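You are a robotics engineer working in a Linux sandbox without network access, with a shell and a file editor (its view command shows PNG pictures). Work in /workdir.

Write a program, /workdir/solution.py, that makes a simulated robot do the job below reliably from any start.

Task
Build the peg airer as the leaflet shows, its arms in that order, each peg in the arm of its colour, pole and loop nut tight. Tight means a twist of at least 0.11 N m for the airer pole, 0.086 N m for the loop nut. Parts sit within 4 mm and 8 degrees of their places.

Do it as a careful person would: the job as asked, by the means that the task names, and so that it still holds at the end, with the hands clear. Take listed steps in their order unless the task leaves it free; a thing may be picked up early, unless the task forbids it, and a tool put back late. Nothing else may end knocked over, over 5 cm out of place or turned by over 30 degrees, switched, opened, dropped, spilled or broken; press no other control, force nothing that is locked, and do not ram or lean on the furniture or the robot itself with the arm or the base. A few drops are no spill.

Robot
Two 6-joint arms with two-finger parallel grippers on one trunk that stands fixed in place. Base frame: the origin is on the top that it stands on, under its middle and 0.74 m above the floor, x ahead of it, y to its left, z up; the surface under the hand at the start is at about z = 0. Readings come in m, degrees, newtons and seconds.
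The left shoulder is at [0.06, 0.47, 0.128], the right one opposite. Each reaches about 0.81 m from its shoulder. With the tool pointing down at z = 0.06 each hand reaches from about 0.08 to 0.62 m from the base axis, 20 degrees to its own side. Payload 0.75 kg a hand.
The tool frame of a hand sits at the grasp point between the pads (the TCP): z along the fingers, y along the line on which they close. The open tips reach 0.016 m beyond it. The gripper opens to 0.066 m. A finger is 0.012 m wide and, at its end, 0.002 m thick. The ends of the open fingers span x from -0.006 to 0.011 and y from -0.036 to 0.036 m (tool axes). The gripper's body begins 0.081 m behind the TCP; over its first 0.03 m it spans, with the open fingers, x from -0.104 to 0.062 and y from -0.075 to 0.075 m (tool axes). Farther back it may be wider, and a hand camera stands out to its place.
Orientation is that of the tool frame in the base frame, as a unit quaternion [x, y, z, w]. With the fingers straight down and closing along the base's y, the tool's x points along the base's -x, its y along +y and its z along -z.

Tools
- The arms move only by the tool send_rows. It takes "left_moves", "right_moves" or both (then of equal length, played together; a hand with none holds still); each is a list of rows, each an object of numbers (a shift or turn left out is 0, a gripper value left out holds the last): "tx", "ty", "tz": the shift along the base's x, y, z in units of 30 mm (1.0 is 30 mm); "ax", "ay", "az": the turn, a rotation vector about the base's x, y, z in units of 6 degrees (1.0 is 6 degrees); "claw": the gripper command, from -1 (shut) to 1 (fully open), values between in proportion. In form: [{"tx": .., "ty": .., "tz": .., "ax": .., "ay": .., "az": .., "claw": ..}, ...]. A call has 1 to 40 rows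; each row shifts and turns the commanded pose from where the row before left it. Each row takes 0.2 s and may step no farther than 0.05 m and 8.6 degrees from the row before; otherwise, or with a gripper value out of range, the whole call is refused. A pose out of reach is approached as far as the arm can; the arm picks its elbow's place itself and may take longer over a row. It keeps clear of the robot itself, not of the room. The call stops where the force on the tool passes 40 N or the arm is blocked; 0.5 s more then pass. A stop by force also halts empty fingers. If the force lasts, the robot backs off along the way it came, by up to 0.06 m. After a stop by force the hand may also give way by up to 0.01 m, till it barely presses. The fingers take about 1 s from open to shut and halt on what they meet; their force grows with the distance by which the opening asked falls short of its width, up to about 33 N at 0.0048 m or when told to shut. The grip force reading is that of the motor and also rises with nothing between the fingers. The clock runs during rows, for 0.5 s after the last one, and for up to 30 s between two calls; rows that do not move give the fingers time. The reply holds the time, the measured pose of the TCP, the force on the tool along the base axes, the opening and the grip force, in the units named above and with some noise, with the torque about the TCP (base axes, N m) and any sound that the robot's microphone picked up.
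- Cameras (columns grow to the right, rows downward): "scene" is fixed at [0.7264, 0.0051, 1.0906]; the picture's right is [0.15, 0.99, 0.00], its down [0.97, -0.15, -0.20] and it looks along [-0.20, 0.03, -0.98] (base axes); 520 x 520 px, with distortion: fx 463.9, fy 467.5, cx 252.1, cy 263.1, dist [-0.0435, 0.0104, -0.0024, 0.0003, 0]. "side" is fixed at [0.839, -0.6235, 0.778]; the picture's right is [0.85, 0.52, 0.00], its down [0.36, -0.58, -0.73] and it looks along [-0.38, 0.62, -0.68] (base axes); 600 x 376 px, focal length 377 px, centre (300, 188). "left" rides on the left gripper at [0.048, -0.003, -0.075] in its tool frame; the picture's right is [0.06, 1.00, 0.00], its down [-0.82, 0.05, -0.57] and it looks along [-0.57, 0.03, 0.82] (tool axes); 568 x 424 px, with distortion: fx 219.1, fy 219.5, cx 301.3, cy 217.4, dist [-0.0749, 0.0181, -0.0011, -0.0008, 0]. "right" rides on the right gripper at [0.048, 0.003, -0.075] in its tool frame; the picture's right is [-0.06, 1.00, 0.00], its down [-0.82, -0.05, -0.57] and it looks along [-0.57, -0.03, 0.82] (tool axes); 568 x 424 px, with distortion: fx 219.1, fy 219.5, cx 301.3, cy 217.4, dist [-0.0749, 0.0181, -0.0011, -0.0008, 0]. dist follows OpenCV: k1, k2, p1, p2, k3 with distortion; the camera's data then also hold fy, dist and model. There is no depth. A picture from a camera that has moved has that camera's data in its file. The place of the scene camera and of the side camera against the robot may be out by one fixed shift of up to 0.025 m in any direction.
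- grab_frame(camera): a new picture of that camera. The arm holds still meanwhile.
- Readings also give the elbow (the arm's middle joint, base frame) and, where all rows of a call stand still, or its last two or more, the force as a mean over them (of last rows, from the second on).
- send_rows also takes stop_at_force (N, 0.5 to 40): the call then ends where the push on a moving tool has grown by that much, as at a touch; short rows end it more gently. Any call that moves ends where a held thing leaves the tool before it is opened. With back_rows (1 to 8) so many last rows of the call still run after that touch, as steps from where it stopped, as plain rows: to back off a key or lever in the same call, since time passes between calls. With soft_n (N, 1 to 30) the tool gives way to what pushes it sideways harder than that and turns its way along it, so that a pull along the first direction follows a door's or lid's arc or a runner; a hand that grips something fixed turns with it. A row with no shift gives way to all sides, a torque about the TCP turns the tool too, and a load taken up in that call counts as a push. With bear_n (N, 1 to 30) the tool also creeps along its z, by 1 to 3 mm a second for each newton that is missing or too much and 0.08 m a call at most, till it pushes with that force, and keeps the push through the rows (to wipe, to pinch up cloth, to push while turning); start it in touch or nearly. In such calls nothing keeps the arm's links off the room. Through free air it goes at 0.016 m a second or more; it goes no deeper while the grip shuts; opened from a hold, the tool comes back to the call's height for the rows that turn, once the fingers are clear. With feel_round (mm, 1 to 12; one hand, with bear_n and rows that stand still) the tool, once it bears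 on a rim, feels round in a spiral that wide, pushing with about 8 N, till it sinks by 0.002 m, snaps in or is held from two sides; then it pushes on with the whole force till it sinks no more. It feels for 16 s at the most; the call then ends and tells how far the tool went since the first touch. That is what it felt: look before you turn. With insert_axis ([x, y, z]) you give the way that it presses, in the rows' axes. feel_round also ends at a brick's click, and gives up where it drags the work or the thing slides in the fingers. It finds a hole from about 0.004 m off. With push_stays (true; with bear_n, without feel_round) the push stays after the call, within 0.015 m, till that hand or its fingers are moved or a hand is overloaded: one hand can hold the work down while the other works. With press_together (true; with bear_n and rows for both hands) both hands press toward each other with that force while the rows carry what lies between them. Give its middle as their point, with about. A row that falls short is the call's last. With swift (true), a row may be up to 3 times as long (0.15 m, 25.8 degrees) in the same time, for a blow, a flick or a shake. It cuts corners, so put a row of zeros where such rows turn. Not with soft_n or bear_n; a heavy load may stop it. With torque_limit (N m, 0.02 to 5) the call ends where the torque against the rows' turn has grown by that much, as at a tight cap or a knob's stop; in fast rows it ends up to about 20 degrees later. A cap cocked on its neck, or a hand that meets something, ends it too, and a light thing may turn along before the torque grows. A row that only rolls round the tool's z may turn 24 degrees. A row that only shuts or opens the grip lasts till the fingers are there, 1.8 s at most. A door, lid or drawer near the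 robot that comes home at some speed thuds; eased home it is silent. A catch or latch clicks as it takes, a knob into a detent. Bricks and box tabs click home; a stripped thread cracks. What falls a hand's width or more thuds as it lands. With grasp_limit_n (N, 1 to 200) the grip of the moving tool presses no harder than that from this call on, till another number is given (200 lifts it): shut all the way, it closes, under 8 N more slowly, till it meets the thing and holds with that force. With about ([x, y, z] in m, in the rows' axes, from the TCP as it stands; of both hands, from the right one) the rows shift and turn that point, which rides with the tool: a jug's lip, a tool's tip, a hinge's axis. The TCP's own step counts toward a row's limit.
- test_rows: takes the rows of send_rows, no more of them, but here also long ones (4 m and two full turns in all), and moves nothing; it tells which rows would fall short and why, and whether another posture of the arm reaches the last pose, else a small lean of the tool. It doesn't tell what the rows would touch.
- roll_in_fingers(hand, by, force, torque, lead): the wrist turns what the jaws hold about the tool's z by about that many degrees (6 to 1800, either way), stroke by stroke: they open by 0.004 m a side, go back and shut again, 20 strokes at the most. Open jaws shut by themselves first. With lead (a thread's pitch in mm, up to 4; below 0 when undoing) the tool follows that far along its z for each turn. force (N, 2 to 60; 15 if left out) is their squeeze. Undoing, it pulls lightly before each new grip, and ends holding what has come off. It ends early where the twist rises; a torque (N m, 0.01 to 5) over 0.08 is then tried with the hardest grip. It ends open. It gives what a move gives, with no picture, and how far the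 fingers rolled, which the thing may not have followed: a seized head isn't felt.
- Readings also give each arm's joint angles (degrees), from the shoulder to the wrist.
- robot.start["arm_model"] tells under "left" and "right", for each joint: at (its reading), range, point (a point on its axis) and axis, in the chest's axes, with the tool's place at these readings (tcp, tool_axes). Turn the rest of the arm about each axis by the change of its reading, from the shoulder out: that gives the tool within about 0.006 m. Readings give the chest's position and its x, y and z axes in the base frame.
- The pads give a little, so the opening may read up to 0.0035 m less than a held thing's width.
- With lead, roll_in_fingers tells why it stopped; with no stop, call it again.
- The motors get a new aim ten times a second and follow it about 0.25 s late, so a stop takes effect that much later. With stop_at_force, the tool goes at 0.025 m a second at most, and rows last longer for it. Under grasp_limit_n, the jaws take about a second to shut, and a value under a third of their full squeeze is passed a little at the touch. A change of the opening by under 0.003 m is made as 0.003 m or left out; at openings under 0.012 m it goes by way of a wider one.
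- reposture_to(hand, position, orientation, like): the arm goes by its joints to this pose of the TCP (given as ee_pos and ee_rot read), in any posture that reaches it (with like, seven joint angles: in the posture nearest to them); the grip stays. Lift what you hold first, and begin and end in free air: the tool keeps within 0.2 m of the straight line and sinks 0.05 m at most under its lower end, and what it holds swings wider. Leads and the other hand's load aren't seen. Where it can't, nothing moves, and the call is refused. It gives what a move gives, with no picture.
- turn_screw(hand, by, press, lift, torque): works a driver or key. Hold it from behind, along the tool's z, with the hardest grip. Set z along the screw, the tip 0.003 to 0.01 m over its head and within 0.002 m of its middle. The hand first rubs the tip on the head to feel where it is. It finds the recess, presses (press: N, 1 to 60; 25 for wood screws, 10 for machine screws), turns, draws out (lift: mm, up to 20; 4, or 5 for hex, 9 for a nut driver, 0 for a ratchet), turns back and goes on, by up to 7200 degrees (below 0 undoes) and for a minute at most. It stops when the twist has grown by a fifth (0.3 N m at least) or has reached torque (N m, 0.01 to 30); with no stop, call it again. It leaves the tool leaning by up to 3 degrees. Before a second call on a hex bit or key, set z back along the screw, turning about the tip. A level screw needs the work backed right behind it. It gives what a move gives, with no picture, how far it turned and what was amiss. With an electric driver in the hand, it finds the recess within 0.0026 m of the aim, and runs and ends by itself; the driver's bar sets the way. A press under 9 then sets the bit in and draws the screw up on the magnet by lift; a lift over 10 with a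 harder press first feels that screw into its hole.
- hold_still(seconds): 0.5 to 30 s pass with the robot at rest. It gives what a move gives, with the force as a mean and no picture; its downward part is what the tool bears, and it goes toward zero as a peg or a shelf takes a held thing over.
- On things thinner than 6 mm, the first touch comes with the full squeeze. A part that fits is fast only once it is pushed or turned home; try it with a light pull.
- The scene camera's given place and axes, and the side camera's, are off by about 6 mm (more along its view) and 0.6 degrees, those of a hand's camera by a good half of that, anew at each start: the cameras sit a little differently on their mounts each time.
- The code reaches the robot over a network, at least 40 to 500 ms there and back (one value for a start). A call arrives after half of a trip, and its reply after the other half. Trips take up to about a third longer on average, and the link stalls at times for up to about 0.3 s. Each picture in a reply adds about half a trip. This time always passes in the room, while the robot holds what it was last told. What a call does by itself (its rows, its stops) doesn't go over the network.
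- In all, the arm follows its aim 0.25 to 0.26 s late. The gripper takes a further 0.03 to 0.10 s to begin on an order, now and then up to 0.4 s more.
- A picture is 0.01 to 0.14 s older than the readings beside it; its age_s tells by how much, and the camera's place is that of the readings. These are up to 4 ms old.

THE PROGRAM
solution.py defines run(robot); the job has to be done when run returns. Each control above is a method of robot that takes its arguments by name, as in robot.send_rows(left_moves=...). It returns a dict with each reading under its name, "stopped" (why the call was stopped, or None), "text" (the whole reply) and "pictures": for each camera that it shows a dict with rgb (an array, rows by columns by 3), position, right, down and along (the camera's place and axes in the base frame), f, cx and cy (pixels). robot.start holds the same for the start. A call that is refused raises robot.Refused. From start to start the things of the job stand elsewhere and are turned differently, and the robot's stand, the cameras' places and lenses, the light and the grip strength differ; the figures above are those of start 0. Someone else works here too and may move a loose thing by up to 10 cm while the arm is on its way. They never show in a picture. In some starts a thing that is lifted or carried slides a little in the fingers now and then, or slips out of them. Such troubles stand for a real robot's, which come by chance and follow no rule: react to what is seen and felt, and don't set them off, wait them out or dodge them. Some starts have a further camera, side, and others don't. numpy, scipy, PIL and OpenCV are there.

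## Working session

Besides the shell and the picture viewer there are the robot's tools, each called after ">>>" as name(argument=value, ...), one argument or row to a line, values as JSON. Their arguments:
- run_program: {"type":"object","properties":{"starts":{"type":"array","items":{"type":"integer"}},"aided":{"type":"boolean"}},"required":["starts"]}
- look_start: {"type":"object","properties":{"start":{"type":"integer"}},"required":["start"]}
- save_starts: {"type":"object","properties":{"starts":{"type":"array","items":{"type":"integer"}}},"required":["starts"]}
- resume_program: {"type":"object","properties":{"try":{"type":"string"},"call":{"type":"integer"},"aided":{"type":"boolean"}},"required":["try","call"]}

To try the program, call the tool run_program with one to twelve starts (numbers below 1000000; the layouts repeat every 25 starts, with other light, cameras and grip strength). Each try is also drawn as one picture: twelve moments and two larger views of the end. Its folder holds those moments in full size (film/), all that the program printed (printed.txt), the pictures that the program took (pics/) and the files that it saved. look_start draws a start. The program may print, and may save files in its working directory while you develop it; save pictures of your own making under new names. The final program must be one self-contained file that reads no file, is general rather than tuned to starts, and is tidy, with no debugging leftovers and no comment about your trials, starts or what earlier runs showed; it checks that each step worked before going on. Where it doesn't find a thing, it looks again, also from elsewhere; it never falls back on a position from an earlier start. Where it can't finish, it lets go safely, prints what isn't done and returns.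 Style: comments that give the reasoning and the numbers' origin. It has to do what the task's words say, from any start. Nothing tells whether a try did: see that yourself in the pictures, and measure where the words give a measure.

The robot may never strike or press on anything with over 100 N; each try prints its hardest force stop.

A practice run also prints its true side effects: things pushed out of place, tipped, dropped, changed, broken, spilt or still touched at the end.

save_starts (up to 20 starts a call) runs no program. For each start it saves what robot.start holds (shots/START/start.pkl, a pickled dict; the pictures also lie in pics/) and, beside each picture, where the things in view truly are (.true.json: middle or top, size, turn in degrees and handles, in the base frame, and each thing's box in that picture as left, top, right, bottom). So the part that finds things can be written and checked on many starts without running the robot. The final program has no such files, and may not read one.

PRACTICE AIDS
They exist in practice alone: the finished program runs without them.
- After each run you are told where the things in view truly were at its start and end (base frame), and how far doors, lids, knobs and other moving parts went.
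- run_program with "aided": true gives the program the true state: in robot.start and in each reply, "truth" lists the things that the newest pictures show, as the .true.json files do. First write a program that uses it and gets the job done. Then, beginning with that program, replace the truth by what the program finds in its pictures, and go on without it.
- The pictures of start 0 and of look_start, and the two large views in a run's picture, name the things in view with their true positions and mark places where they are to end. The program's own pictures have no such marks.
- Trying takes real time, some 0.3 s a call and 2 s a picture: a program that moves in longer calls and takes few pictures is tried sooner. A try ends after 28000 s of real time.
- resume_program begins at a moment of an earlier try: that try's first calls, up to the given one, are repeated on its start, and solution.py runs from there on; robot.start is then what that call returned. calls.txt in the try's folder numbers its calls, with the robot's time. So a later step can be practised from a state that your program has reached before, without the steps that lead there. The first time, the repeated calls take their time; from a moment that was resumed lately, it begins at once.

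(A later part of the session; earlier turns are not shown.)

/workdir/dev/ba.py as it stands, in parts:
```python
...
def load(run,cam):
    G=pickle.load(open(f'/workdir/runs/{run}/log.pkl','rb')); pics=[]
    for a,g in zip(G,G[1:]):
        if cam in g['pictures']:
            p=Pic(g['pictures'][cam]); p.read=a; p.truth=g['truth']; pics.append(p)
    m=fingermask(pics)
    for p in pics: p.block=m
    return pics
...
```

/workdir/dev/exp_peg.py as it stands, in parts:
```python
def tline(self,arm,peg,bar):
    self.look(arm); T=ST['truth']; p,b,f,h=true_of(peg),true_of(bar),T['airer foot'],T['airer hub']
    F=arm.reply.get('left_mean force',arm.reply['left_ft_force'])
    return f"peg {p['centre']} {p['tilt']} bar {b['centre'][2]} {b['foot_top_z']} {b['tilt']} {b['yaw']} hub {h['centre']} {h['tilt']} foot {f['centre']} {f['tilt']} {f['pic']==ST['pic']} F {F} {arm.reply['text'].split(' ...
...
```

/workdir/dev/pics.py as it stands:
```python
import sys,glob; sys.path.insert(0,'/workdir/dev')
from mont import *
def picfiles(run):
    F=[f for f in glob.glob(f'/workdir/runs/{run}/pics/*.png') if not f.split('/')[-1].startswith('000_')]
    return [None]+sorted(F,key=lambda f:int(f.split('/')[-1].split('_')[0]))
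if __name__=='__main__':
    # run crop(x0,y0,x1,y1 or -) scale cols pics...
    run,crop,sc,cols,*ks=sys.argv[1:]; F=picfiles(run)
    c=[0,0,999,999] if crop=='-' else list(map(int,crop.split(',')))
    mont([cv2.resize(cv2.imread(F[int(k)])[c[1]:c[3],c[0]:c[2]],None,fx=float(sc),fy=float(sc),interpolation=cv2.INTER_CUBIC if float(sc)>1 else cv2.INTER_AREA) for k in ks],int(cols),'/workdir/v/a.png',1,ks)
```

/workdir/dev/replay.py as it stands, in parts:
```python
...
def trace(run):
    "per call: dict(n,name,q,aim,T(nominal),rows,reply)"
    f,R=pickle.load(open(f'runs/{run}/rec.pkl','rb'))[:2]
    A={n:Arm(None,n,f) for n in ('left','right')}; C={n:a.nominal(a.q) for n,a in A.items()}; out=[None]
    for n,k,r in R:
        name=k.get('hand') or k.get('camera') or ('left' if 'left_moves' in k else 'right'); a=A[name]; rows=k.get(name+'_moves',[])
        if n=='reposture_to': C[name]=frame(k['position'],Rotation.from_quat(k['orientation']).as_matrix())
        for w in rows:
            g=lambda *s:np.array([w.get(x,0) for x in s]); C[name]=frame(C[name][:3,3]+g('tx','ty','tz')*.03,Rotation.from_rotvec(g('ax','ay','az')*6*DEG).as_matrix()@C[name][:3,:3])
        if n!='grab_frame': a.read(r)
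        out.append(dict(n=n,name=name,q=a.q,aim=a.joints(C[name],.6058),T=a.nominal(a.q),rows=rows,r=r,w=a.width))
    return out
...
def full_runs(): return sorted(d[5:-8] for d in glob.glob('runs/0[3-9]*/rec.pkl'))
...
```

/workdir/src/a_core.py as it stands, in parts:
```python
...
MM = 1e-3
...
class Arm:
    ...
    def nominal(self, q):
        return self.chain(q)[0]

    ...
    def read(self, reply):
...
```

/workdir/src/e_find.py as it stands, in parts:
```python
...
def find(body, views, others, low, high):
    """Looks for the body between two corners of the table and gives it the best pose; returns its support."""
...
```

```bash
cd /workdir && awk '{c=substr($2,2)+0; if (c>=235 && c<=300) print}' runs/035_start126/log.txt | cut -c1-220; cat > /tmp/a.py <<'E'
exec(open('/workdir/dev/replay.py').read())
O=trace('035_start126')
for k in range(243,262):
    o=O[k]; print(k,o['n'],o['name'],len(o['rows']),o['q'].round(),None if o['aim'] is None else o['aim'].round(),o['r'].get('stopped'),f"{o['r']['clock']:.0f}")
E
python3 /tmp/a.py
```

```text
518 c241 p44 stroke 21.1 [-0.26 0.22 -0.94] [0.05, 0.01, 0.0, 0.05, 0.06, 0.04, 0.07] 877.31
524 c243 p44 settle 0 [ 0.19 0.01 -0.25]
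534 c250 p44 stroke 19.5 [ 1.2 1.6 -0.9] [0.04, 0.0, 0.03, 0.1, 0.25, 0.33] 1132.31
540 c255 p45 refit airer [0.72] 130 [-0.54 0.8 0. 0. 0. 0. ] | err [-1.2, -0.4, -0.1] tilt 0/0
540 c255 p45 refit white pole [0.9] 58 [-0.02 0.04 0.61 -0.01 0.21 0. ] | err [-1.0, -0.4, 0.5] tilt 0/0
540 c255 p45 direction [6.1 6.2 1.3 0.9 0.9 1.1 1.4 1.8 2.4 6.3 inf inf]
540 c255 p45 mount white hub
540 c255 p45 direct white hub 3.61 10 (0.008, False) 0 False
544 c257 p46 refit white hub [0.0] 0 [ 0. -0. 0. 0. 0. 0.] | err [0.5, -1.5, -0.7] tilt 0/0
544 c257 p46 SEARCH white hub
574 c273 p52 STOP stopped in row 10 (left hand): the arm was blocked (upper arm on something outside); the commanded pose is now the measured one  | err [0.7, -0.6, -1.1] tilt 0/0
588 c278 p54 direct white hub 3.63 10 (0.008, False) 0 False
598 c280 p55 refit white hub [0.96] 111 [-0.43 0.21 -0.1 0.04 0. 0.39] | err [0.3, -0.4, -1.2] tilt 0/0
612 c289 p55 settle 7 [0.1 2.1 0.3]
614 c290 p55 grip white hub 0.0
614 c290 p55 TROUBLE the fingers missed the white hub
619 c293 p55 mount white hub
619 c293 p55 direct white hub 3.63 10 (0.008, False) 0 False
631 c296 p56 refit white hub [0.06] 113 [ 1.8 5.4 -0. 0. -0. 1.6] | err [-6.7, 34.6, -1.2] tilt 0/0
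631 c296 p56 SEARCH white hub | err [0.5, -0.8, -1.1] tilt 0/0
243 send_rows left 15 [ -48.   36.   60.    5.   82. -149.] [ -49.   35.   65.    4.   77. -150.] None 524
244 send_rows left 1 [ -48.   36.   60.    5.   82. -149.] [ -49.   35.   65.    4.   77. -150.] None 525
245 send_rows left 4 [ -48.   36.   60.    4.   82. -101.] [ -49.   37.   65.    4.   77. -102.] None 527
246 send_rows left 3 [-47.  36.  59.   3.  83. -53.] [-49.  37.  65.   4.  77. -54.] None 528
247 send_rows left 3 [-47.  38.  57.   3.  85.  -4.] [-49.  37.  65.   4.  77.  -6.] None 530
248 send_rows left 3 [-47.  39.  55.   4.  87.  43.] [-49.  37.  65.   4.  77.  42.] None 531
249 send_rows left 3 [-48.  39.  55.   6.  88.  90.] [-49.  37.  65.   4.  77.  90.] None 533
250 send_rows left 1 [-48.  39.  55.   6.  87. 104.] [-49.  37.  65.   4.  77. 105.] None 534
251 send_rows left 1 [-48.  39.  55.   6.  87. 105.] [-49.  37.  65.   4.  77. 105.] None 535
252 send_rows left 2 [-48.  39.  55.   6.  88. 106.] [-49.  35.  65.   4.  77. 105.] None 537
253 send_rows left 10 [-49.  50.  18.   8. 115. 108.] [-49.  42.  36.   6. 102. 105.] None 539
254 send_rows left 1 [-49.  53.  13.   8. 117. 108.] [-49.  42.  36.   6. 102. 105.] None 540Traceback (most recent call last):
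  File "/tmp/a.py", line 4, in <module>
    o=O[k]; print(k,o['n'],o['name'],len(o['rows']),o['q'].round(),None if o['aim'] is None else o['aim'].round(),o['r'].get('stopped'),f"{o['r']['clock']:.0f}")
                                                                                                                                           ~~~~~~^^^^^^^^^
KeyError: 'clock'
```

```bash
cd /workdir && cat > /tmp/a.py <<'E'
exec(open('/workdir/dev/replay.py').read())
O=trace('035_start126')
for k in range(253,293):
    o=O[k]; print(k,o['n'],o['name'],len(o['rows']),o['q'].round(),None if o['aim'] is None else o['aim'].round(),(o['T'][:3,3]/MM).round(),o['r'].get('stopped'),f"{o['r'].get('clock',0):.0f}", o['r']['text'].split('clock')[0][:150].replace('\n',' ') if o['n']!='grab_frame' else '')
E
python3 /tmp/a.py
```

```text
253 send_rows left 10 [-49.  50.  18.   8. 115. 108.] [-49.  42.  36.   6. 102. 105.] [433.  84. 189.] None 539 
254 send_rows left 1 [-49.  53.  13.   8. 117. 108.] [-49.  42.  36.   6. 102. 105.] [433.  84. 189.] None 540 
255 grab_frame left 0 [-49.  53.  13.   8. 117. 108.] [-49.  42.  36.   6. 102. 105.] [433.  84. 189.] None 0 
256 send_rows left 32 [-49.  53.  12.   8. 118. 108.] [-28.  28.  82.   8.  60. -33.] [434.  84. 193.] None 544 
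257 grab_frame left 0 [-49.  53.  12.   8. 118. 108.] [-28.  28.  82.   8.  60. -33.] [434.  84. 193.] None 0 
258 send_rows left 33 [-49.  53.  12.   8. 118. 109.] [-29.  22.  66.  15. 100.  81.] [434.  84. 193.] None 546 
259 grab_frame left 0 [-49.  53.  12.   8. 118. 109.] [-29.  22.  66.  15. 100.  81.] [434.  84. 193.] None 0 
260 send_rows left 23 [-49.  53.  12.   8. 118. 109.] [-26.   8.  82.  11.  59. 146.] [432.  82. 193.] None 548 
261 grab_frame left 0 [-49.  53.  12.   8. 118. 109.] [-26.   8.  82.  11.  59. 146.] [432.  82. 193.] None 0 
262 send_rows left 40 [-49.  53.  12.   8. 118. 109.] [ -3.   8.  83. -22.  89. -59.] [431.  81. 193.] None 550 
263 send_rows left 4 [-47.  53.  18.   3. 116. 104.] [ -2.  10.  85. -23.  88. -64.] [433.  85. 158.] None 551 
264 grab_frame left 0 [-47.  53.  18.   3. 116. 104.] [ -2.  10.  85. -23.  88. -64.] [433.  85. 158.] None 0 
265 send_rows left 37 [-47.  53.  18.   3. 116. 103.] [ -4.   5.  89.   1.  72. 156.] [433.  84. 159.] None 553 
266 grab_frame left 0 [-47.  53.  18.   3. 116. 103.] [ -4.   5.  89.   1.  72. 156.] [433.  84. 159.] None 0 
267 send_rows left 40 [-47.  53.  18.   3. 116. 103.] [-16.  14.  63.   0.  90. -73.] [433.  84. 159.] None 556 
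268 send_rows left 16 [-36.  24.  76. -12.  77.  48.] [  -7.   11.   73.   -0.   86. -134.] [427. 156. 133.] None 560 
269 grab_frame left 0 [-36.  24.  76. -12.  77.  48.] [  -7.   11.   73.   -0.   86. -134.] [427. 156. 133.] None 0 
270 send_rows left 40 [-64.  33.  68.  34.  39. -61.] [-39.   6.  78.  16.  57. 126.] [405. -76. 159.] None 569 
271 send_rows left 1 [-64.  33.  68.  34.  39. -61.] [-39.   6.  78.  16.  57. 126.] [405. -76. 159.] None 570 
272 grab_frame left 0 [-64.  33.  68.  34.  39. -61.] [-39.   6.  78.  16.  57. 126.] [405. -76. 159.] None 0 
273 send_rows left 40 [ -71.   48.   39.   45.   51. -135.] [-32.  -0.  88.   2.  73.  60.] [ 394. -147.  194.] stopped in row 10 (left hand): the arm was blocked (upper arm on something outside); the commanded pose is now the measured one 574 
274 reposture_to left 0 [ -64.   39.   52.   45.   40. -138.] [ -64.   36.   52.   45.   39. -138.] [ 442. -107.  230.] None 575 
275 send_rows left 31 [  7. -29. 123.  -0.  74.  -3.] [  7. -29. 123.  -0.  74.  -3.] [307. 498. 204.] None 582 
276 grab_frame left 0 [  7. -29. 123.  -0.  74.  -3.] [  7. -29. 123.  -0.  74.  -3.] [307. 498. 204.] None 0 
277 send_rows left 22 [-15. -37. 137.  25.  62.  68.] [-14. -38. 137.  25.  61.  68.] [300. 484. 181.] None 588 
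278 grab_frame left 0 [-15. -37. 137.  25.  62.  68.] [-14. -38. 137.  25.  61.  68.] [300. 484. 181.] None 0 
279 send_rows left 27 [-23.  22.  83.   9.  59. -32.] [-23.  21.  82.   9.  59. -32.] [543. 297. 118.] None 598 
280 grab_frame left 0 [-23.  22.  83.   9.  59. -32.] [-23.  21.  82.   9.  59. -32.] [543. 297. 118.] None 0 
281 send_rows left 1 [-23.  22.  83.   9.  59. -32.] [-23.  21.  82.   9.  59. -32.] [543. 297. 118.] None 600 
282 send_rows left 9 [-24.  25.  87.  10.  53. -31.] [-24.  25.  86.  10.  52. -31.] [541. 289.  69.] None 603 
283 send_rows left 2 [-24.  27.  87.  10.  53. -31.] [-24.  27.  86.  10.  52. -31.] [539. 289.  54.] None 604 
284 send_rows left 2 [-24.  28.  87.  10.  52. -31.] [-24.  27.  86.  10.  52. -31.] [539. 289.  49.] None 606 
285 send_rows left 2 [-24.  28.  87.  10.  52. -31.] [-24.  27.  86.  10.  52. -31.] [539. 289.  49.] None 607 
286 send_rows left 2 [-24.  28.  87.  10.  52. -31.] [-24.  28.  86.  10.  52. -31.] [539. 289.  47.] None 608 
287 send_rows left 2 [-26.  30.  84.  10.  54. -34.] [-26.  30.  83.  10.  54. -34.] [539. 267.  47.] None 609 
288 send_rows left 2 [-27.  31.  82.  10.  55. -35.] [-27.  31.  81.  10.  55. -35.] [542. 259.  47.] None 611 
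289 send_rows left 2 [-27.  31.  81.  10.  55. -35.] [-28.  31.  81.  10.  55. -35.] [542. 256.  47.] None 612 
290 send_rows left 1 [-28.  31.  81.  11.  55. -35.] [-28.  31.  81.  10.  55. -35.] [541. 252.  47.] None 614 
291 send_rows left 1 [-28.  31.  81.  11.  55. -35.] [-28.  31.  81.  10.  55. -35.] [541. 252.  47.] None 615 
292 send_rows left 2 [-28.  31.  81.  11.  55. -35.] [-28.  28.  81.  10.  55. -35.] [541. 251.  49.] None 616 
```

```bash
cd /workdir && cat > /tmp/a.py <<'E'
exec(open('/workdir/dev/replay.py').read())
O=trace('035_start126')
for k in range(196,254):
    o=O[k]
    if o['n']=='grab_frame': continue
    print(k,o['name'][0],len(o['rows']),o['q'].round(),None if o['aim'] is None else (o['aim']-o['q']).round(1),(o['T'][:3,3]/MM).round(),f"{o['r'].get('clock',0):.0f}",round(o['w']/MM), o['r']['left_ft_force'], o['r']['text'].split('clock')[0][:100].replace('\n',' '))
E
python3 /tmp/a.py
```

```text
196 l 1 [-47.  39.  54.   3.  88. -53.] [-1.3  0.4  5.8  2.  -6.2 -1.9] [431.  87. 110.] 444 21 [-14.8, 15.8, -3.5] 
198 l 1 [-47.  39.  53.   3.  88. -53.] [-1.3  0.4  6.   2.  -6.5 -2. ] [431.  87. 111.] 446 30 [-13.5, 14.1, -3.5] 
199 l 2 [-47.  39.  52.   4.  88. -53.] [-1.3 -2.5  6.9  1.9 -6.6 -2. ] [433.  85. 116.] 448 30 [-3.4, 3.0, -7.2] 
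200 l 10 [-47.  38.  34.   4. 101. -53.] [ -1.4  -5.4  14.9   1.8 -10.5  -2. ] [437.  81. 223.] 450 30 [1.1, -1.7, 0.6] 
201 l 1 [-47.  38.  34.   4. 101. -53.] [ -1.4  -5.4  14.9   1.8 -10.4  -2. ] [437.  81. 223.] 452 66 [7.5, -8.1, 4.8] 
203 l 18 [ -48.   39.   35.    6.  101. -126.] [-0.8 -5.4 12.9 -0.3 -8.4 -1.8] [438.  81. 210.] 457 66 [19.3, -22.2, 10.3] 
205 l 1 [ -48.   39.   35.    6.  100. -126.] [-0.8 -5.4 12.8 -0.3 -8.3 -1.8] [438.  81. 210.] 459 44 [19.6, -21.1, 10.0] 
206 l 11 [ -48.   34.   62.    5.   81. -126.] [-0.5  1.1  4.5 -0.4 -4.7 -0.8] [425.  92. 112.] 462 44 [6.7, -7.7, 4.3] 
207 l 2 [ -48.   34.   63.    5.   80. -126.] [-0.6  1.3  4.1 -0.4 -4.1 -0.7] [426.  92. 110.] 464 44 [6.4, -7.2, 3.9] 
208 l 2 [ -48.   34.   62.    5.   80. -126.] [-0.7  2.1  3.  -0.4 -3.7 -0.9] [426.  91. 111.] 465 44 [-14.6, 16.4, -3.7] 
209 l 2 [ -48.   35.   62.    5.   81. -126.] [-0.7  1.8  3.7 -0.4 -4.3 -0.9] [426.  91. 111.] 466 44 [-5.6, 5.7, -0.3] 
210 l 2 [ -48.   35.   61.    5.   81. -126.] [-0.8  1.9  3.3 -0.4 -4.1 -1. ] [427.  89. 109.] 468 44 [-12.1, 15.2, -4.4] 
211 l 2 [ -48.   35.   60.    5.   82. -126.] [-0.8  1.9  3.5 -0.4 -4.2 -1. ] [427.  87. 110.] 469 44 [-13.9, 15.3, -5.9] 
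212 l 1 [ -48.   35.   60.    4.   82. -126.] [-0.8  1.9  3.5 -0.2 -4.1 -1. ] [427.  86. 110.] 471 21 [-10.8, 11.6, -0.2] 
213 l 4 [-47.  36.  60.   3.  82. -78.] [-1.3  2.   4.   1.1 -4.7 -1.2] [427.  87. 109.] 472 21 [-13.4, 15.0, 1.2] 
214 l 3 [-47.  37.  57.   3.  85. -30.] [-1.6  0.3  6.9  1.7 -7.7 -1.6] [428.  87. 109.] 474 21 [-12.3, 16.1, -0.1] 
215 l 3 [-47.  39.  54.   3.  88.  18.] [ -1.5  -1.1   9.4   1.4 -10.2  -1.1] [428.  87. 109.] 475 21 [-14.9, 17.0, 0.4] 
216 l 3 [-48.  39.  53.   4.  88.  65.] [ -0.9  -1.6  10.3   0.  -11.   -0.5] [428.  86. 109.] 477 21 [-13.6, 15.6, -0.2] 
217 l 3 [-48.  39.  54.   6.  88. 113.] [ -0.4  -1.3   9.6  -1.3 -10.4   0.1] [428.  86. 109.] 478 21 [9.9, -10.4, 12.9] 
218 l 2 [-48.  38.  55.   6.  87. 150.] [-0.3 -0.6  8.4 -1.5 -9.1  0.1] [428.  86. 109.] 480 21 [8.1, -9.3, 14.5] 
219 l 1 [-48.  38.  55.   6.  86. 150.] [-0.3 -0.6  8.3 -1.6 -8.7 -0.2] [429.  85. 108.] 481 44 [5.6, -5.5, 4.8] 
220 l 15 [ -48.   36.   58.    5.   83. -149.] [-0.7 -1.1  5.3 -0.6 -5.1 -1.4] [430.  84. 111.] 485 44 [13.1, -13.0, 0.2] 
221 l 2 [ -48.   36.   59.    5.   82. -149.] [-0.7  1.3  4.4 -0.7 -4.8 -1. ] [429.  86. 107.] 487 44 [1.9, -2.0, 2.5] 
222 l 1 [ -48.   36.   59.    5.   82. -149.] [-0.5  1.3  4.4 -0.8 -4.8 -0.9] [428.  85. 107.] 488 21 [2.3, -2.7, 4.3] 
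223 l 2 [ -48.   36.   59.    5.   82. -135.] [-0.5  1.8  4.4 -0.7 -4.8 -0.2] [427.  85. 107.] 490 21 [-0.6, 0.6, 6.1] 
224 l 3 [-48.  36.  59.   4.  82. -86.] [-1.1  1.7  4.4  0.7 -5.  -0.9] [427.  86. 106.] 491 21 [-13.8, 15.0, 0.1] 
225 l 3 [-47.  37.  57.   2.  85. -38.] [-1.6  0.6  6.3  1.9 -7.2 -1.2] [427.  87. 106.] 493 21 [-14.0, 16.1, -0.7] 
226 l 3 [-47.  39.  55.   3.  87.  10.] [-1.5 -0.8  8.7  1.5 -9.7 -1.2] [428.  87. 105.] 494 21 [-14.8, 16.0, -0.3] 
227 l 3 [-48.  40.  54.   4.  88.  58.] [ -1.1  -1.5  10.    0.3 -10.8  -0.9] [429.  87. 105.] 496 21 [-13.0, 15.6, 0.1] 
228 l 3 [-48.  40.  54.   6.  88. 105.] [ -0.5  -1.6  10.   -1.3 -10.6   0.2] [429.  86. 105.] 497 21 [8.1, -8.7, 9.7] 
229 l 2 [-49.  38.  56.   6.  86. 149.] [-0.2 -0.4  7.9 -1.8 -8.4  0.6] [429.  85. 106.] 498 21 [11.7, -12.8, 13.1] 
230 l 1 [-49.  38.  56.   6.  86. 150.] [-0.2 -0.4  7.8 -1.9 -8.3  0.1] [429.  86. 105.] 500 44 [2.5, -3.1, 3.7] 
231 l 15 [ -48.   36.   59.    5.   82. -149.] [-0.6 -1.   4.9 -0.8 -4.9 -1. ] [429.  85. 108.] 504 44 [3.8, -2.7, -3.3] 
232 l 2 [ -48.   36.   59.    5.   83. -149.] [-0.6 -1.4  5.7 -0.8 -5.4 -0.9] [429.  85. 108.] 505 44 [15.1, -17.3, 2.4] 
233 l 2 [ -48.   36.   59.    5.   82. -149.] [-0.6 -1.4  5.7 -0.7 -5.4 -0.9] [428.  86. 108.] 506 44 [14.6, -17.3, 2.3] 
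234 l 1 [ -48.   36.   60.    5.   82. -149.] [-0.6 -1.1  5.2 -0.8 -5.  -0.9] [427.  86. 108.] 508 21 [16.6, -18.7, 2.5] 
235 l 4 [ -48.   36.   60.    4.   81. -102.] [-1.   1.8  4.6  0.3 -4.4 -0.5] [427.  86. 108.] 510 21 [13.1, -13.2, 13.6] 
236 l 3 [-47.  36.  59.   3.  82. -53.] [-1.5  1.3  5.5  1.6 -5.6 -1.4] [427.  87. 107.] 511 21 [-9.5, 10.2, -0.2] 
237 l 3 [-47.  37.  57.   3.  85.  -5.] [-1.6 -0.1  8.   1.7 -8.2 -1.3] [427.  87. 107.] 513 21 [-10.1, 12.2, 0.4] 
238 l 3 [-48.  39.  55.   4.  87.  43.] [ -1.2  -1.5  10.4   0.8 -10.5  -1. ] [428.  87. 107.] 514 21 [-2.4, 3.2, 0.9] 
239 l 3 [-48.  39.  55.   5.  87.  90.] [ -0.7  -1.4  10.2  -0.7 -10.3  -0.1] [428.  86. 107.] 516 21 [14.8, -15.0, 14.2] 
240 l 3 [-48.  38.  56.   6.  85. 137.] [-0.3 -0.5  8.6 -1.7 -8.6  0.6] [428.  86. 107.] 517 21 [12.6, -13.9, 13.9] 
241 l 1 [-49.  37.  58.   6.  84. 149.] [-0.2  0.1  7.5 -1.9 -7.5  0.6] [428.  86. 107.] 518 21 [13.8, -14.7, 13.7] 
242 l 1 [-49.  37.  58.   6.  85. 150.] [-0.2  0.1  7.  -1.8 -7.6  0.2] [426.  88. 105.] 520 44 [-4.8, 6.5, -0.6] 
243 l 15 [ -48.   36.   60.    5.   82. -149.] [-0.7 -1.1  5.3 -0.6 -5.1 -1.4] [428.  86. 108.] 524 44 [4.6, -3.5, -2.7] 
244 l 1 [ -48.   36.   60.    5.   82. -149.] [-0.6 -1.1  5.3 -0.8 -5.2 -0.9] [427.  86. 108.] 525 21 [12.1, -12.5, 1.1] 
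245 l 4 [ -48.   36.   60.    4.   82. -101.] [-1.1  1.9  4.7  0.4 -4.6 -0.7] [427.  87. 108.] 527 21 [7.4, -8.7, 13.4] 
246 l 3 [-47.  36.  59.   3.  83. -53.] [-1.5  1.3  5.7  1.5 -5.7 -1.3] [427.  87. 107.] 528 21 [-8.5, 11.5, -0.4] 
247 l 3 [-47.  38.  57.   3.  85.  -4.] [-1.6 -0.2  8.3  1.8 -8.5 -1.7] [427.  87. 107.] 530 21 [-9.3, 10.6, 0.3] 
248 l 3 [-47.  39.  55.   4.  87.  43.] [ -1.3  -1.4  10.3   0.8 -10.5  -0.8] [428.  87. 107.] 531 21 [-10.4, 13.0, 0.8] 
249 l 3 [-48.  39.  55.   6.  88.  90.] [ -1.   -1.4  10.4  -1.2 -10.6   0.4] [431.  90. 107.] 533 20 [7.4, -4.4, 5.9] 
250 l 1 [-48.  39.  55.   6.  87. 104.] [ -1.   -1.4  10.3  -1.8 -10.    1.1] [433.  90. 107.] 534 20 [18.5, -15.0, 13.4] 
251 l 1 [-48.  39.  55.   6.  87. 105.] [ -0.4  -1.4   9.9  -1.4 -10.   -0.5] [428.  87. 105.] 535 44 [3.2, -3.1, 3.9] 
252 l 2 [-48.  39.  55.   6.  88. 106.] [ -0.4  -4.2   9.9  -1.4 -10.6  -0.7] [426.  88. 107.] 537 44 [4.8, -4.5, -3.8] 
253 l 10 [-49.  50.  18.   8. 115. 108.] [ -0.4  -7.9  18.4  -1.7 -12.6  -2.2] [433.  84. 189.] 539 44 [-10.0, 12.5, -5.5] 
```

```bash
cd /workdir && cat > /tmp/a.py <<'E'
exec(open('/workdir/dev/replay.py').read())
O=trace('035_start126')
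A=Arm(None,'left',O[1]['r'])
for k in range(120,201):
    o=O[k]
    if o['n']=='grab_frame' or o['name']!='left': continue
    d=None if o['aim'] is None else ((A.nominal(o['aim'])-o['T'])[:3,3]/MM).round()
    print(k,o['n'][:4],len(o['rows']),o['q'].round(),None if o['aim'] is None else (o['aim']-o['q']).round(1),d,(o['T'][:3,3]/MM).round(),f"{o['r'].get('clock',0):.0f}",round(o['w']/MM), o['r']['text'].split('clock')[0][:100].replace('\n',' '))
E
python3 /tmp/a.py | awk 'NR%2==0 || /[a-z]{5}/' | cut -c1-170
```

```text
121 send 2 [-55. -30. 158.  46.  31. 129.] [ -0.3   8.6   4.2  19.1  -9.1 -21.8] [ -6.  -4. -38.] [251. 326.  68.] 314 34 
123 send 40 [-54.  -4.  59.  22.  72.   2.] [-2.7 -5.8 15.7  5.9 -9.8 -8.1] [ -8.  -4. -35.] [372. 157. 498.] 325 34 
125 send 1 [-56.  46.  45.  21.  72. -47.] [-1.5  0.6  6.1  3.6 -5.5 -5.1] [ -7.  -4. -34.] [462.  -1. 114.] 332 66 
128 send 8 [-57.  46.  55.  23.  62. -51.] [-1.5  2.3  3.4  4.3 -4.5 -5.2] [ -6.  -4. -37.] [454.  -5.  61.] 337 24 
130 send 2 [-57.  47.  56.  23.  62. -51.] [-1.5  2.9  2.5  4.2 -4.  -5.2] [ -6.  -4. -38.] [452.  -2.  47.] 340 24 
132 send 2 [-57.  47.  55.  23.  62. -51.] [-1.6  3.1  1.8  4.1 -3.6 -5. ] [ -6.  -6. -36.] [452.  -2.  42.] 342 24 
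134 send 1 [-57.  48.  54.  23.  63. -51.] [-1.5  2.7  2.6  4.1 -4.3 -4.9] [ -6.  -5. -37.] [453.  -5.  42.] 345 7 
136 send 8 [-53.  29.  88.  22.  46. -49.] [-0.3  2.7  2.9  6.5 -3.7 -7.7] [  2.   9. -32.] [425.  83.  41.] 350 7 
138 send 2 [-52.  30.  87.  22.  47. -48.] [-0.8  3.5  1.7  6.5 -4.3 -7.7] [  3.   0. -33.] [430.  89.  41.] 353 7 
140 send 2 [-52.  31.  86.  22.  48. -49.] [-1.7  3.6  1.4  6.1 -4.5 -7.4] [ -3.  -8. -33.] [433.  87.  41.] 356 7 
142 send 2 [-52.  31.  84.  22.  49. -49.] [-1.7  0.7  2.6  6.1 -4.7 -7.4] [ -3.  -8. -12.] [436.  83.  46.] 358 16 
144 send 1 [-52.  27.  79.  20.  58. -45.] [-1.6 -0.3  4.7  4.8 -6.  -6. ] [ -5.  -5. -15.] [437.  86. 106.] 362 66 
148 send 1 [-47.  44.  49.   7.  90.  38.] [ -1.   -1.8   9.9   1.  -10.8  -1.8] [ -5.  -3. -34.] [449.  94.  85.] 370 24 
150 send 2 [-46.  44.  59.   6.  79.  39.] [-0.9 -0.2  7.3  1.2 -9.7 -1.7] [ -5.  -3. -35.] [444.  95.  38.] 373 24 
152 send 2 [-47.  45.  57.   6.  80.  39.] [-1.2  0.   6.9  1.1 -9.5 -2.2] [ -6.  -6. -35.] [444.  88.  38.] 376 24 
154 send 1 [-47.  45.  56.   6.  80.  39.] [-1.1 -0.   7.1  1.1 -9.6 -2.1] [ -6.  -5. -35.] [443.  86.  38.] 379 7 
156 send 3 [-48.  43.  61.   7.  78.  37.] [-2.2 -0.5  7.7  0.2 -9.2 -2.2] [-19. -10. -34.] [434.  88.  37.] 382 7 
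158 send 2 [-49.  43.  61.   7.  78.  36.] [-2.3  0.2  6.3  0.3 -9.  -2.5] [-16. -14. -34.] [428.  84.  37.] 384 7 
160 send 2 [-49.  44.  58.   6.  80.  36.] [-1.5  0.2  6.2  0.6 -9.7 -1.7] [ -8. -11. -34.] [429.  81.  36.] 387 7 
162 send 2 [-49.  44.  57.   6.  80.  37.] [-1.2 -2.8  7.4  1.2 -9.7 -1.9] [ -4.  -8. -10.] [428.  74.  41.] 389 16 
164 send 1 [-49.  44.  46.   7.  93.  36.] [ -1.1  -4.6  11.6   1.3 -11.6  -2.4] [ -5.  -3. -16.] [433.  78. 100.] 393 66 
168 send 1 [-12.  24.  62.   3.  91. -21.] [-1.2 -1.9 10.9  2.  -9.4 -2. ] [ -7.  -1. -41.] [538. 384. 198.] 404 38 
170 send 2 [-11.  24.  82.   3.  72. -19.] [-1.2  0.9  6.6  2.4 -8.  -2.5] [ -7.  -2. -39.] [525. 388.  99.] 408 38 
172 send 2 [-11.  24.  82.   3.  72. -19.] [-1.2  1.3  6.5  2.4 -7.9 -2.6] [ -8.  -2. -42.] [524. 388.  94.] 411 38 
174 send 2 [-11.  25.  81.   3.  73. -19.] [-1.2 -1.   6.3  2.5 -8.1 -2.6] [ -4.  -2. -22.] [526. 387.  93.] 413 38 
176 send 2 [-11.  26.  80.   3.  73. -19.] [-1.2  1.1  6.3  2.5 -8.  -2.6] [ -6.  -2. -39.] [528. 387.  92.] 416 38 
178 send 2 [-11.  25.  80.   3.  73. -19.] [-1.2 -1.5  6.3  2.4 -8.  -2.6] [ -3.  -3. -18.] [528. 387.  93.] 419 21 
180 send 16 [-47.  37.  51.   4.  88. -54.] [-1.5 -0.5  7.5  1.9 -7.2 -2. ] [ -7.  -4. -34.] [436.  81. 140.] 426 21 
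184 send 2 [-47.  37.  54.   4.  88. -53.] [-1.3 -0.2  7.1  1.9 -6.9 -2.1] [ -7.  -2. -35.] [430.  88. 124.] 430 21 
186 send 2 [-47.  38.  54.   4.  88. -53.] [-1.3  0.3  6.1  1.8 -6.5 -2.1] [ -5.  -4. -34.] [430.  88. 123.] 433 21 
188 send 1 [-47.  38.  53.   4.  88. -53.] [-1.4  0.3  6.6  1.9 -6.5 -2.1] [ -6.  -2. -36.] [432.  86. 122.] 435 21 
190 send 1 [-47.  38.  54.   4.  88. -53.] [-1.4  0.4  6.5  1.9 -6.3 -2.1] [ -7.  -2. -37.] [432.  87. 118.] 438 21 
192 send 1 [-47.  39.  54.   4.  88. -53.] [-1.4  0.4  6.2  2.  -6.3 -2. ] [ -6.  -2. -36.] [431.  87. 112.] 440 21 
194 send 1 [-47.  39.  54.   3.  88. -53.] [-1.3  1.1  5.7  2.  -6.  -1.9] [ -6.  -2. -40.] [430.  87. 110.] 442 21 
196 send 1 [-47.  39.  54.   3.  88. -53.] [-1.3  0.4  5.8  2.  -6.2 -1.9] [ -5.  -2. -34.] [431.  87. 110.] 444 21 
199 send 2 [-47.  39.  52.   4.  88. -53.] [-1.3 -2.5  6.9  1.9 -6.6 -2. ] [ -6.  -2. -12.] [433.  85. 116.] 448 30 
```

```bash
cd /workdir && sed -i 's/range(120,201)/range(1,122)/' /tmp/a.py && python3 /tmp/a.py | cut -c1-190 | tail -52; awk '{c=substr($2,2)+0; if (c>=50 && c<=125) print}' runs/035_start126/log.txt | cut -c1-200
```

```text
61 send 19 [-29.  -2. 107.  14.  52. -23.] [-0.  -0.1  0.4  0.6 -0.6 -0.8] [ 1.  1. -1.] [444. 302. 177.] 172 24 
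63 send 4 [-29.  -2. 109.  14.  50. -25.] [ 0.2 -0.1  0.2 -0.1 -0.5 -0.1] [ 1.  0. -0.] [443. 303. 161.] 174 24 
64 send 6 [-28.   1. 114.  15.  42. -26.] [-0.   0.2  0.2  0.4 -0.7 -0.7] [ 1. -0. -2.] [442. 303. 117.] 177 24 
66 send 3 [-28.   2. 114.  15.  41. -25.] [-0.1  0.   0.2  0.5 -0.7 -0.6] [ 1. -0. -0.] [444. 303. 112.] 179 24 
67 send 1 [-28.   2. 114.  15.  41. -25.] [-0.1  0.2  0.1  0.5 -0.3 -0.6] [ 1.  0. -2.] [445. 303. 110.] 180 24 
68 send 1 [-28.   3. 114.  15.  41. -25.] [-0.1  0.3  0.1  0.5 -0.3 -0.6] [ 0.  0. -2.] [444. 303. 108.] 181 24 
69 send 1 [-28.   3. 114.  15.  41. -25.] [-0.1  0.   0.1  0.5 -0.4 -0.7] [ 1. -0. -0.] [444. 303. 104.] 182 24 
70 send 1 [-28.   3. 114.  15.  41. -25.] [-0.1  0.1 -0.   0.5 -0.3 -0.7] [ 1. -0. -0.] [444. 303. 102.] 183 24 
71 send 1 [-28.   4. 114.  15.  41. -25.] [-0.1  0.2 -0.1  0.5 -0.3 -0.7] [ 1. -1. -0.] [444. 303.  99.] 184 24 
72 send 1 [-28.   4. 114.  15.  41. -25.] [-0.1  0.1 -0.2  0.5 -0.3 -0.7] [ 2. -1.  1.] [444. 303.  95.] 186 24 
73 send 1 [-28.   4. 114.  15.  41. -25.] [-0.1  0.1 -0.2  0.5 -0.3 -0.7] [ 2. -1.  1.] [444. 303.  95.] 187 24 
75 send 1 [-28.   4. 114.  15.  41. -25.] [-0.1  0.1 -0.2  0.5 -0.2 -0.7] [ 2. -1.  1.] [444. 303.  95.] 189 34 
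76 send 2 [-28.   4. 114.  15.  41. -25.] [-0.1 -1.9 -0.2  0.3 -0.3 -0.4] [ 2. -2. 15.] [444. 304.  98.] 190 34 
77 send 9 [-28.  -1. 105.  12.  56. -21.] [-0.1 -1.7 -0.8  0.4  0.  -0.4] [ 2. -1. 18.] [443. 306. 173.] 193 34 
78 send 17 [-35.  35.  52.   8.  85. -32.] [-0.2 -0.1 -0.9 -0.1  0.1 -0.4] [ 1. -3.  6.] [524. 182. 159.] 204 34 
79 send 1 [-35.  35.  52.   8.  85. -32.] [-0.2 -0.1 -0.9 -0.1  0.1 -0.4] [ 1. -3.  6.] [524. 182. 159.] 206 66 
81 send 1 [-35.  35.  52.   8.  85. -32.] [-0.2 -0.1 -0.9 -0.1  0.1 -0.4] [ 1. -3.  6.] [524. 182. 159.] 208 42 
82 send 9 [-35.  36.  65.   8.  71. -33.] [ 0.  -0.2  0.1  0.2 -0.5 -0.2] [ 1. -0.  2.] [525. 181.  82.] 210 42 
83 send 2 [-35.  36.  65.   8.  71. -33.] [ 0.  -0.5  0.4  0.2 -0.6 -0.2] [1. 0. 3.] [525. 181.  80.] 212 42 
84 send 1 [-35.  36.  65.   8.  71. -33.] [ 0.  -0.6  0.1  0.2 -0.2 -0.2] [1. 0. 5.] [525. 181.  78.] 213 24 
85 send 2 [-35.  36.  65.   8.  71. -33.] [ 0.  -2.7  0.1  0.1 -0.2 -0.1] [ 2. -1. 26.] [525. 181.  85.] 215 24 
86 send 9 [-35.  35.  53.   8.  85. -31.] [ 0.  -0.3 -0.6  0.  -0.1 -0.1] [ 2. -1.  7.] [524. 182. 157.] 217 24 
87 send 16 [-11.   1. 100.  -0.  71.  36.] [ 0.1  0.2  0.1 -0.2 -0.4 -0.1] [ 1. -0. -2.] [440. 393. 174.] 222 24 
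89 send 4 [-11.   1. 102.  -1.  68.  37.] [-0.1  0.2  0.1  0.  -0.5 -0.3] [ 1. -1. -2.] [438. 393. 160.] 224 24 
90 send 7 [-11.   4. 108.  -1.  60.  37.] [-0.1  0.1  0.2 -0.2 -0.5  0.2] [ 0. -1. -2.] [438. 392. 113.] 226 24 
92 send 3 [-11.   4. 109.  -1.  59.  37.] [-0.3  0.1  0.2  0.2 -0.5  0.1] [ 1. -2. -2.] [438. 392. 108.] 229 24 
93 send 1 [-11.   5. 109.  -1.  59.  37.] [-0.3  0.2  0.2  0.2 -0.5 -0.1] [ 0. -2. -2.] [438. 392. 106.] 230 24 
94 send 1 [-11.   5. 109.  -1.  59.  37.] [-0.3  0.2  0.1  0.2 -0.2 -0.2] [ 0. -1. -2.] [438. 392. 103.] 231 24 
95 send 1 [-11.   5. 109.  -1.  59.  37.] [-0.1  0.1  0.1  0.  -0.3  0.1] [ 0. -1. -1.] [438. 391. 100.] 232 24 
96 send 1 [-11.   6. 109.  -1.  59.  37.] [-0.1  0.3 -0.   0.  -0.2  0.1] [ 0. -1. -2.] [438. 392.  98.] 233 24 
97 send 1 [-11.   6. 109.  -1.  59.  37.] [-0.1  0.3 -0.1 -0.  -0.2  0.2] [ 1. -1. -1.] [437. 392.  95.] 234 24 
98 send 1 [-11.   7. 109.  -1.  59.  37.] [-0.   0.2 -0.2 -0.  -0.2  0.2] [ 1. -0. -0.] [437. 392.  91.] 235 24 
99 send 1 [-11.   7. 109.  -1.  59.  37.] [-0.   0.2 -0.2  0.  -0.2  0.2] [ 2. -0. -0.] [437. 392.  91.] 236 24 
101 send 1 [-11.   7. 109.  -1.  59.  37.] [-0.   0.1 -0.2  0.1 -0.3  0.2] [ 2. -0.  0.] [436. 392.  91.] 238 34 
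102 send 2 [-11.   6. 109.  -1.  59.  38.] [-0.1 -1.9 -0.2 -0.1 -0.4 -0.1] [ 3. -2. 14.] [437. 393.  93.] 240 34 
103 send 9 [-11.   2.  99.  -1.  74.  36.] [-0.3 -1.9 -0.7  0.2 -0.  -0.9] [ 1. -1. 16.] [435. 392. 168.] 242 34 
104 send 22 [ -60.   26.   84.   63.   72. -101.] [-0.1  0.1 -1.1  0.3 -0.1 -0.2] [ 2. -4.  6.] [452. 124. 161.] 278 34 
105 send 1 [ -60.   26.   84.   63.   72. -101.] [-0.1  0.1 -1.1  0.3 -0.1 -0.3] [ 2. -4.  6.] [452. 124. 161.] 279 66 
107 send 1 [ -60.   26.   84.   63.   72. -101.] [-0.1  0.  -0.9  0.3 -0.1 -0.2] [ 2. -4.  5.] [453. 124. 162.] 281 42 
108 send 9 [ -60.   33.   89.   67.   66. -112.] [ 0.2  0.2 -0.4  0.2  0.1 -0.1] [ 2. -0.  1.] [455. 124.  84.] 284 42 
109 send 2 [ -60.   33.   89.   67.   66. -112.] [ 0.2  0.  -0.1  0.3  0.1 -0.2] [2. 1. 1.] [455. 124.  84.] 285 42 
110 send 2 [ -60.   33.   89.   67.   66. -112.] [ 0.1 -0.1 -0.3  0.2  0.1 -0.2] [ 2. -0.  3.] [455. 126.  82.] 286 42 
111 send 1 [ -60.   33.   89.   67.   66. -112.] [ 0.1 -0.1 -0.3  0.2  0.1 -0.2] [ 2. -0.  3.] [455. 126.  82.] 288 24 
112 send 2 [ -60.   32.   90.   67.   66. -112.] [ 0.1 -2.1 -0.4  0.3  0.1 -0.2] [ 3. -2. 21.] [455. 126.  88.] 289 24 
113 send 9 [ -60.   26.   85.   63.   72. -100.] [ 0.1 -2.1 -1.2  0.2  0.5  0.2] [ 2.  0. 25.] [454. 129. 163.] 292 24 
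114 send 40 [-56. -50. 138.  49.  43.  71.] [-0.3 -0.6  0.2  0.7 -0.4 -0.3] [-1. -0.  3.] [289. 315. 292.] 301 24 
115 send 24 [-55. -29. 158.  44.  33. 132.] [-0.2  1.   0.1  0.9 -0.7 -0.9] [-0. -1. -3.] [250. 331.  65.] 307 24 
117 send 6 [-55. -28. 158.  45.  32. 131.] [ -0.7   9.3   3.6  18.2  -8.5 -21.2] [ -5.  -4. -38.] [250. 330.  62.] 309 24 
118 send 2 [-55. -28. 158.  45.  32. 131.] [ -0.6  10.5   4.2  20.   -9.6 -23.3] [ -8.  -3. -44.] [250. 330.  62.] 310 24 
119 send 1 [-55. -28. 158.  45.  31. 131.] [ -0.7   9.2   4.2  19.9  -9.1 -23.3] [ -7.  -4. -39.] [250. 329.  62.] 311 24 
120 send 1 [-55. -28. 158.  45.  31. 130.] [ -0.7   9.2   4.2  20.   -9.1 -23. ] [ -7.  -4. -39.] [250. 329.  62.] 312 34 
121 send 2 [-55. -30. 158.  46.  31. 129.] [ -0.3   8.6   4.2  19.1  -9.1 -21.8] [ -6.  -4. -38.] [251. 326.  68.] 314 34 
118 c52 p24 matches 7869 2943 149 7.4
118 c52 p24 leaflet 0.89 15 [ 3.6 70.8 132.6 -109.4 -11.2] ('red', 'yellow', 'green', 'blue', 'pink')
118 c52 p24 spot [429. 89. 0.]
118 c52 p24 near green peg 148.04 True
118 c52 p24 via green peg [442.3 304.9 9.5] 1.0 8.88 24 0.03 0 False
155 c54 p25 refit green peg [0.67] 62 [-0.04 -0.34 -0.06 -0.01 0.01 -0.02] | err [0.1, -1.0, -0.9] tilt 0/0
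162 c57 p25 settle 1 [-0.52 -0.07 0.85]
163 c58 p25 grip green peg 24.4
172 c62 p26 refit green peg [0.56, 0.51, 0.29] 53 [-0.6 0.06 -0.25 -0.57 -0.55 0.25] | err [1.1, -0.3, -0.8] tilt 1/1
172 c62 p26 refit grey parts tray [0.45] 83 [ 0.06 -0.24 0. -0. -0.01 0.61] | err [-0.9, -0.5, 0.0] tilt 0/0
177 c65 p27 refit green peg [0.73, 0.66, 0.27] 37 [-0.09 0.03 0.2 -0.07 -0.19 0.03] | err [1.2, -0.0, -0.7] tilt 0/1
177 c65 p27 refit grey parts tray [0.42] 181 [ 1.7 0.5 0.1 -0. -0. 0.4] | err [0.8, -0.0, 0.1] tilt 0/0
179 c66 p27 settle 0 [-0.43 0.4 0.59]
186 c72 p27 seat 6 [4.4, -2.1, -7.2] [-0.9, 0.7, -10.5, 0.0] floor -6.5
187 c74 p28 refit green peg [0.58, 0.49, 0.36] 40 [ 0.11 0.05 -0.1 -0.08 -0.06 0.03] | err [1.2, -0.1, -1.2] tilt 2/3
187 c74 p28 height 4.26
193 c77 p28 near yellow peg 117.89 True
193 c77 p28 via yellow peg [435.2 391. 9.6] 1.0 8.91 8 0.03 0 False
206 c80 p29 refit yellow peg [0.81] 54 [-0.19 -0.27 -0.01 0.03 0. -0.01] | err [-0.1, -0.8, -0.3] tilt 0/0
212 c83 p29 settle 1 [ 0.72 -0.71 0.41]
213 c84 p29 grip yellow peg 24.4
222 c88 p30 refit yellow peg [0.67, 0.54, 0.28] 48 [-0.64 -0.03 -0.49 0.2 0.48 -0.03] | err [-0.3, -0.6, -1.3] tilt 1/1
222 c88 p30 refit grey parts tray [0.67] 135 [-0.4 0.32 0.02 -0.02 -0.02 -0.58] | err [0.6, -0.8, 0.2] tilt 0/0
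226 c91 p31 refit yellow peg [0.79, 0.52, 0.34] 21 [ 0.09 0.02 -0.42 0.13 -0.31 -0.02] | err [0.3, -0.8, -0.9] tilt 0/1
226 c91 p31 refit grey parts tray [0.67] 237 [-0.14 0.25 0.04 -0.03 -0.03 -0.67] | err [0.7, -1.1, 0.2] tilt 0/0
229 c92 p31 settle 0 [-0.02 -0.04 0.61]
235 c98 p31 seat 6 [3.7, -2.4, -7.4] [-1.5, -0.1, -10.7, 0.0] floor -6.5
236 c100 p32 refit yellow peg [0.5, 0.48, 0.39] 18 [ 0.06 0.06 0.06 -0.02 -0.11 0. ] | err [-0.2, -0.8, -1.1] tilt 2/2
236 c100 p32 height 3.28
242 c103 p32 near blue peg 45.86 True
242 c103 p32 via blue peg [312.7 301.1 8. ] 0.09 9.21 56 0.03 0 False
279 c106 p33 refit blue peg [0.81] 22 [ 1.1 0.5 0. 0. -0. 0. ] | err [0.9, -0.2, -1.1] tilt 0/0
286 c110 p33 settle 2 [ 0.01 0.92 -0.51]
288 c111 p33 grip blue peg 24.4
307 c116 p34 refit blue peg [0.45, 0.39, 0.21] 56 [-0.99 0.25 -0.97 -0.19 -0.24 0.29] | err [-0.3, -1.8, -0.6] tilt 85/86
310 c118 p34 seat 1 [-947.1] [0.7, -1.0, -947.1, 0.0] floor -986.61
316 c122 p34 drag [-24.5 88. 0. ]
316 c122 p34 plan left 2.93 24 246
```

```bash
cd /workdir && cat > /tmp/a.py <<'E'
exec(open('/workdir/dev/replay.py').read())
O=trace('035_start126')
for k in (117,253,256): print(O[k]['r']['text'][-500:]); print([x for x in O[k]['r'] if not x.startswith(('left','right'))])
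import re,collections
C=collections.Counter()
for run in full_runs():
    f,R=pickle.load(open(f'runs/{run}/rec.pkl','rb'))[:2]
    for n,k,r in R:
        if n=='grab_frame': continue
        for l in r['text'].split('\n'):
            if not l.startswith(('left_','right_','clock','chest')): C[re.sub(r'[-\d.]+','#',l)[:140]]+=1
for l,n in C.most_common(20): print(n,l)
E
python3 /tmp/a.py
```

```text
t by 0.003 m and 0.0 degrees)
right_ee_pos: [0.3119, -0.4632, 0.2322]
right_ee_rot: [0.704, -0.66, 0.257, -0.046]
right_ft_force: [7.6, 2.0, 5.6]
right_moment: [-0.03, 0.28, -0.1]
right_gripper_width: 0.066
right_grasp_force: 0.0
right_joint angles: [20.2, -34.7, 0.0, 125.4, -25.1, 71.7, -69.3]
right_elbow: [-0.0539, -0.5121, 0.4091]
left joints allow a turn about the tool's z of: [40.0, 0.0]
chest position: [0.0001, 0.0001, 0.1281]
chest axes: [[1.0, 0.0, 0.0], [0.0, 1.0, 0.0], [0.0, 0.0, 1.0]]
['stopped', 'text', 'clock', 'chest position', 'chest axes', 'truth', 'pictures', 'wall']
 0.005 m and 0.0 degrees)
right_ee_pos: [0.3117, -0.4633, 0.2321]
right_ee_rot: [0.704, -0.66, 0.257, -0.046]
right_ft_force: [6.2, 2.2, 3.4]
right_moment: [-0.05, 0.26, -0.08]
right_gripper_width: 0.066
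right_grasp_force: 0.0
right_joint angles: [20.2, -34.8, 0.0, 125.5, -25.1, 71.7, -69.3]
right_elbow: [-0.0551, -0.5119, 0.4081]
left joints allow a turn about the tool's z of: [60.0, -280.0]
chest position: [0.0001, 0.0001, 0.1281]
chest axes: [[1.0, 0.0, 0.0], [0.0, 1.0, 0.0], [0.0, 0.0, 1.0]]
['stopped', 'text', 'clock', 'chest position', 'chest axes', 'truth', 'pictures', 'wall']
 0.025 m and 3.0 degrees)
right_ee_pos: [0.3117, -0.4633, 0.2321]
right_ee_rot: [0.704, -0.66, 0.257, -0.046]
right_ft_force: [5.8, 1.8, 3.0]
right_moment: [-0.01, 0.24, -0.04]
right_gripper_width: 0.066
right_grasp_force: 0.0
right_joint angles: [20.2, -34.8, 0.0, 125.5, -25.1, 71.7, -69.3]
right_elbow: [-0.0551, -0.5119, 0.4081]
left joints allow a turn about the tool's z of: [60.0, -280.0]
chest position: [0.0001, 0.0001, 0.1281]
chest axes: [[1.0, 0.0, 0.0], [0.0, 1.0, 0.0], [0.0, 0.0, 1.0]]
['stopped', 'text', 'clock', 'chest position', 'chest axes', 'truth', 'pictures', 'wall']
9662 left joints allow a turn about the tool's z of: [#, #]
3328 right joints allow a turn about the tool's z of: [#, #]
513 stops so far: #, the hardest at # N
373 hardest press of base, trunk or arm so far: # N
373 stops so far: #
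27 stopped in row # (left hand): the force on the tool passed its limit at # N (the readings are from after the stop); the commanded pose is no
8 left hand out of reach, approached as far as the arm can: row # (row #: the arm is stretched; short by # m and # degrees)
5 stopped in row # (left hand): the held thing left the tool; the commanded pose is now the measured one
3 stopped in row # (right hand): the held thing left the tool; the commanded pose is now the measured one
3 heard: thud
3 the left upper arm leant on something, up to # N
2 left hand out of reach, approached as far as the arm can: row # (row #: the arm would meet the robot's body; short by # m and # degrees)
1 left hand out of reach, approached as far as the arm can: row # (row #: joint # at its end (# is at the shoulder); short by # m and # degree
1 stopped in row # (left hand): the arm was blocked (upper arm on something outside); the commanded pose is now the measured one
```

```bash
cd /workdir && cat > /tmp/a.py <<'E'
exec(open('/workdir/dev/replay.py').read())
for run in full_runs():
    O=trace(run)
    for k,o in enumerate(O):
        if o and o['n']!='grab_frame':
            for l in o['r']['text'].split('\n'):
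                if 'out of reach' in l or 'leant' in l: print(run,k,o['q'].round(),l[l.find('row'):][:150] if 'row' in l else l)
E
python3 /tmp/a.py
```

```text
033_start128 569 [-50.  41.  36.  -1. 103. 175.] row 2 (row 2: joint 6 at its end (1 is at the shoulder); short by 0.002 m and 8.0 degrees)
033_start133 596 [-46.  41.  38.   3. 102.  98.] row 1 (row 1: the arm is stretched; short by 0.0 m and 4.0 degrees)
035_start126 117 [-55. -28. 158.  45.  32. 131.] row 1 (row 1: the arm would meet the robot's body; short by 0.003 m and 0.0 degrees)
035_start126 118 [-55. -28. 158.  45.  32. 131.] row 1 (row 1: the arm would meet the robot's body; short by 0.003 m and 0.0 degrees)
035_start126 134 [-57.  48.  54.  23.  63. -51.] the left upper arm leant on something, up to 6 N
035_start126 253 [-49.  50.  18.   8. 115. 108.] row 7 (row 7: the arm is stretched; short by 0.005 m and 0.0 degrees)
035_start126 256 [-49.  53.  12.   8. 118. 108.] row 1 (row 1: the arm is stretched; short by 0.025 m and 3.0 degrees)
035_start126 258 [-49.  53.  12.   8. 118. 109.] row 1 (row 1: the arm is stretched; short by 0.012 m and 7.0 degrees)
035_start126 260 [-49.  53.  12.   8. 118. 109.] row 1 (row 1: the arm is stretched; short by 0.038 m and 8.0 degrees)
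035_start126 262 [-49.  53.  12.   8. 118. 109.] row 1 (row 1: the arm is stretched; short by 0.037 m and 7.0 degrees)
035_start126 265 [-47.  53.  18.   3. 116. 103.] row 1 (row 1: the arm is stretched; short by 0.013 m and 7.0 degrees)
035_start126 267 [-47.  53.  18.   3. 116. 103.] row 1 (row 1: the arm is stretched; short by 0.047 m and 3.0 degrees)
035_start126 273 [ -71.   48.   39.   45.   51. -135.] the left upper arm leant on something, up to 35 N
035_start126 274 [ -64.   39.   52.   45.   40. -138.] the left upper arm leant on something, up to 26 N
```

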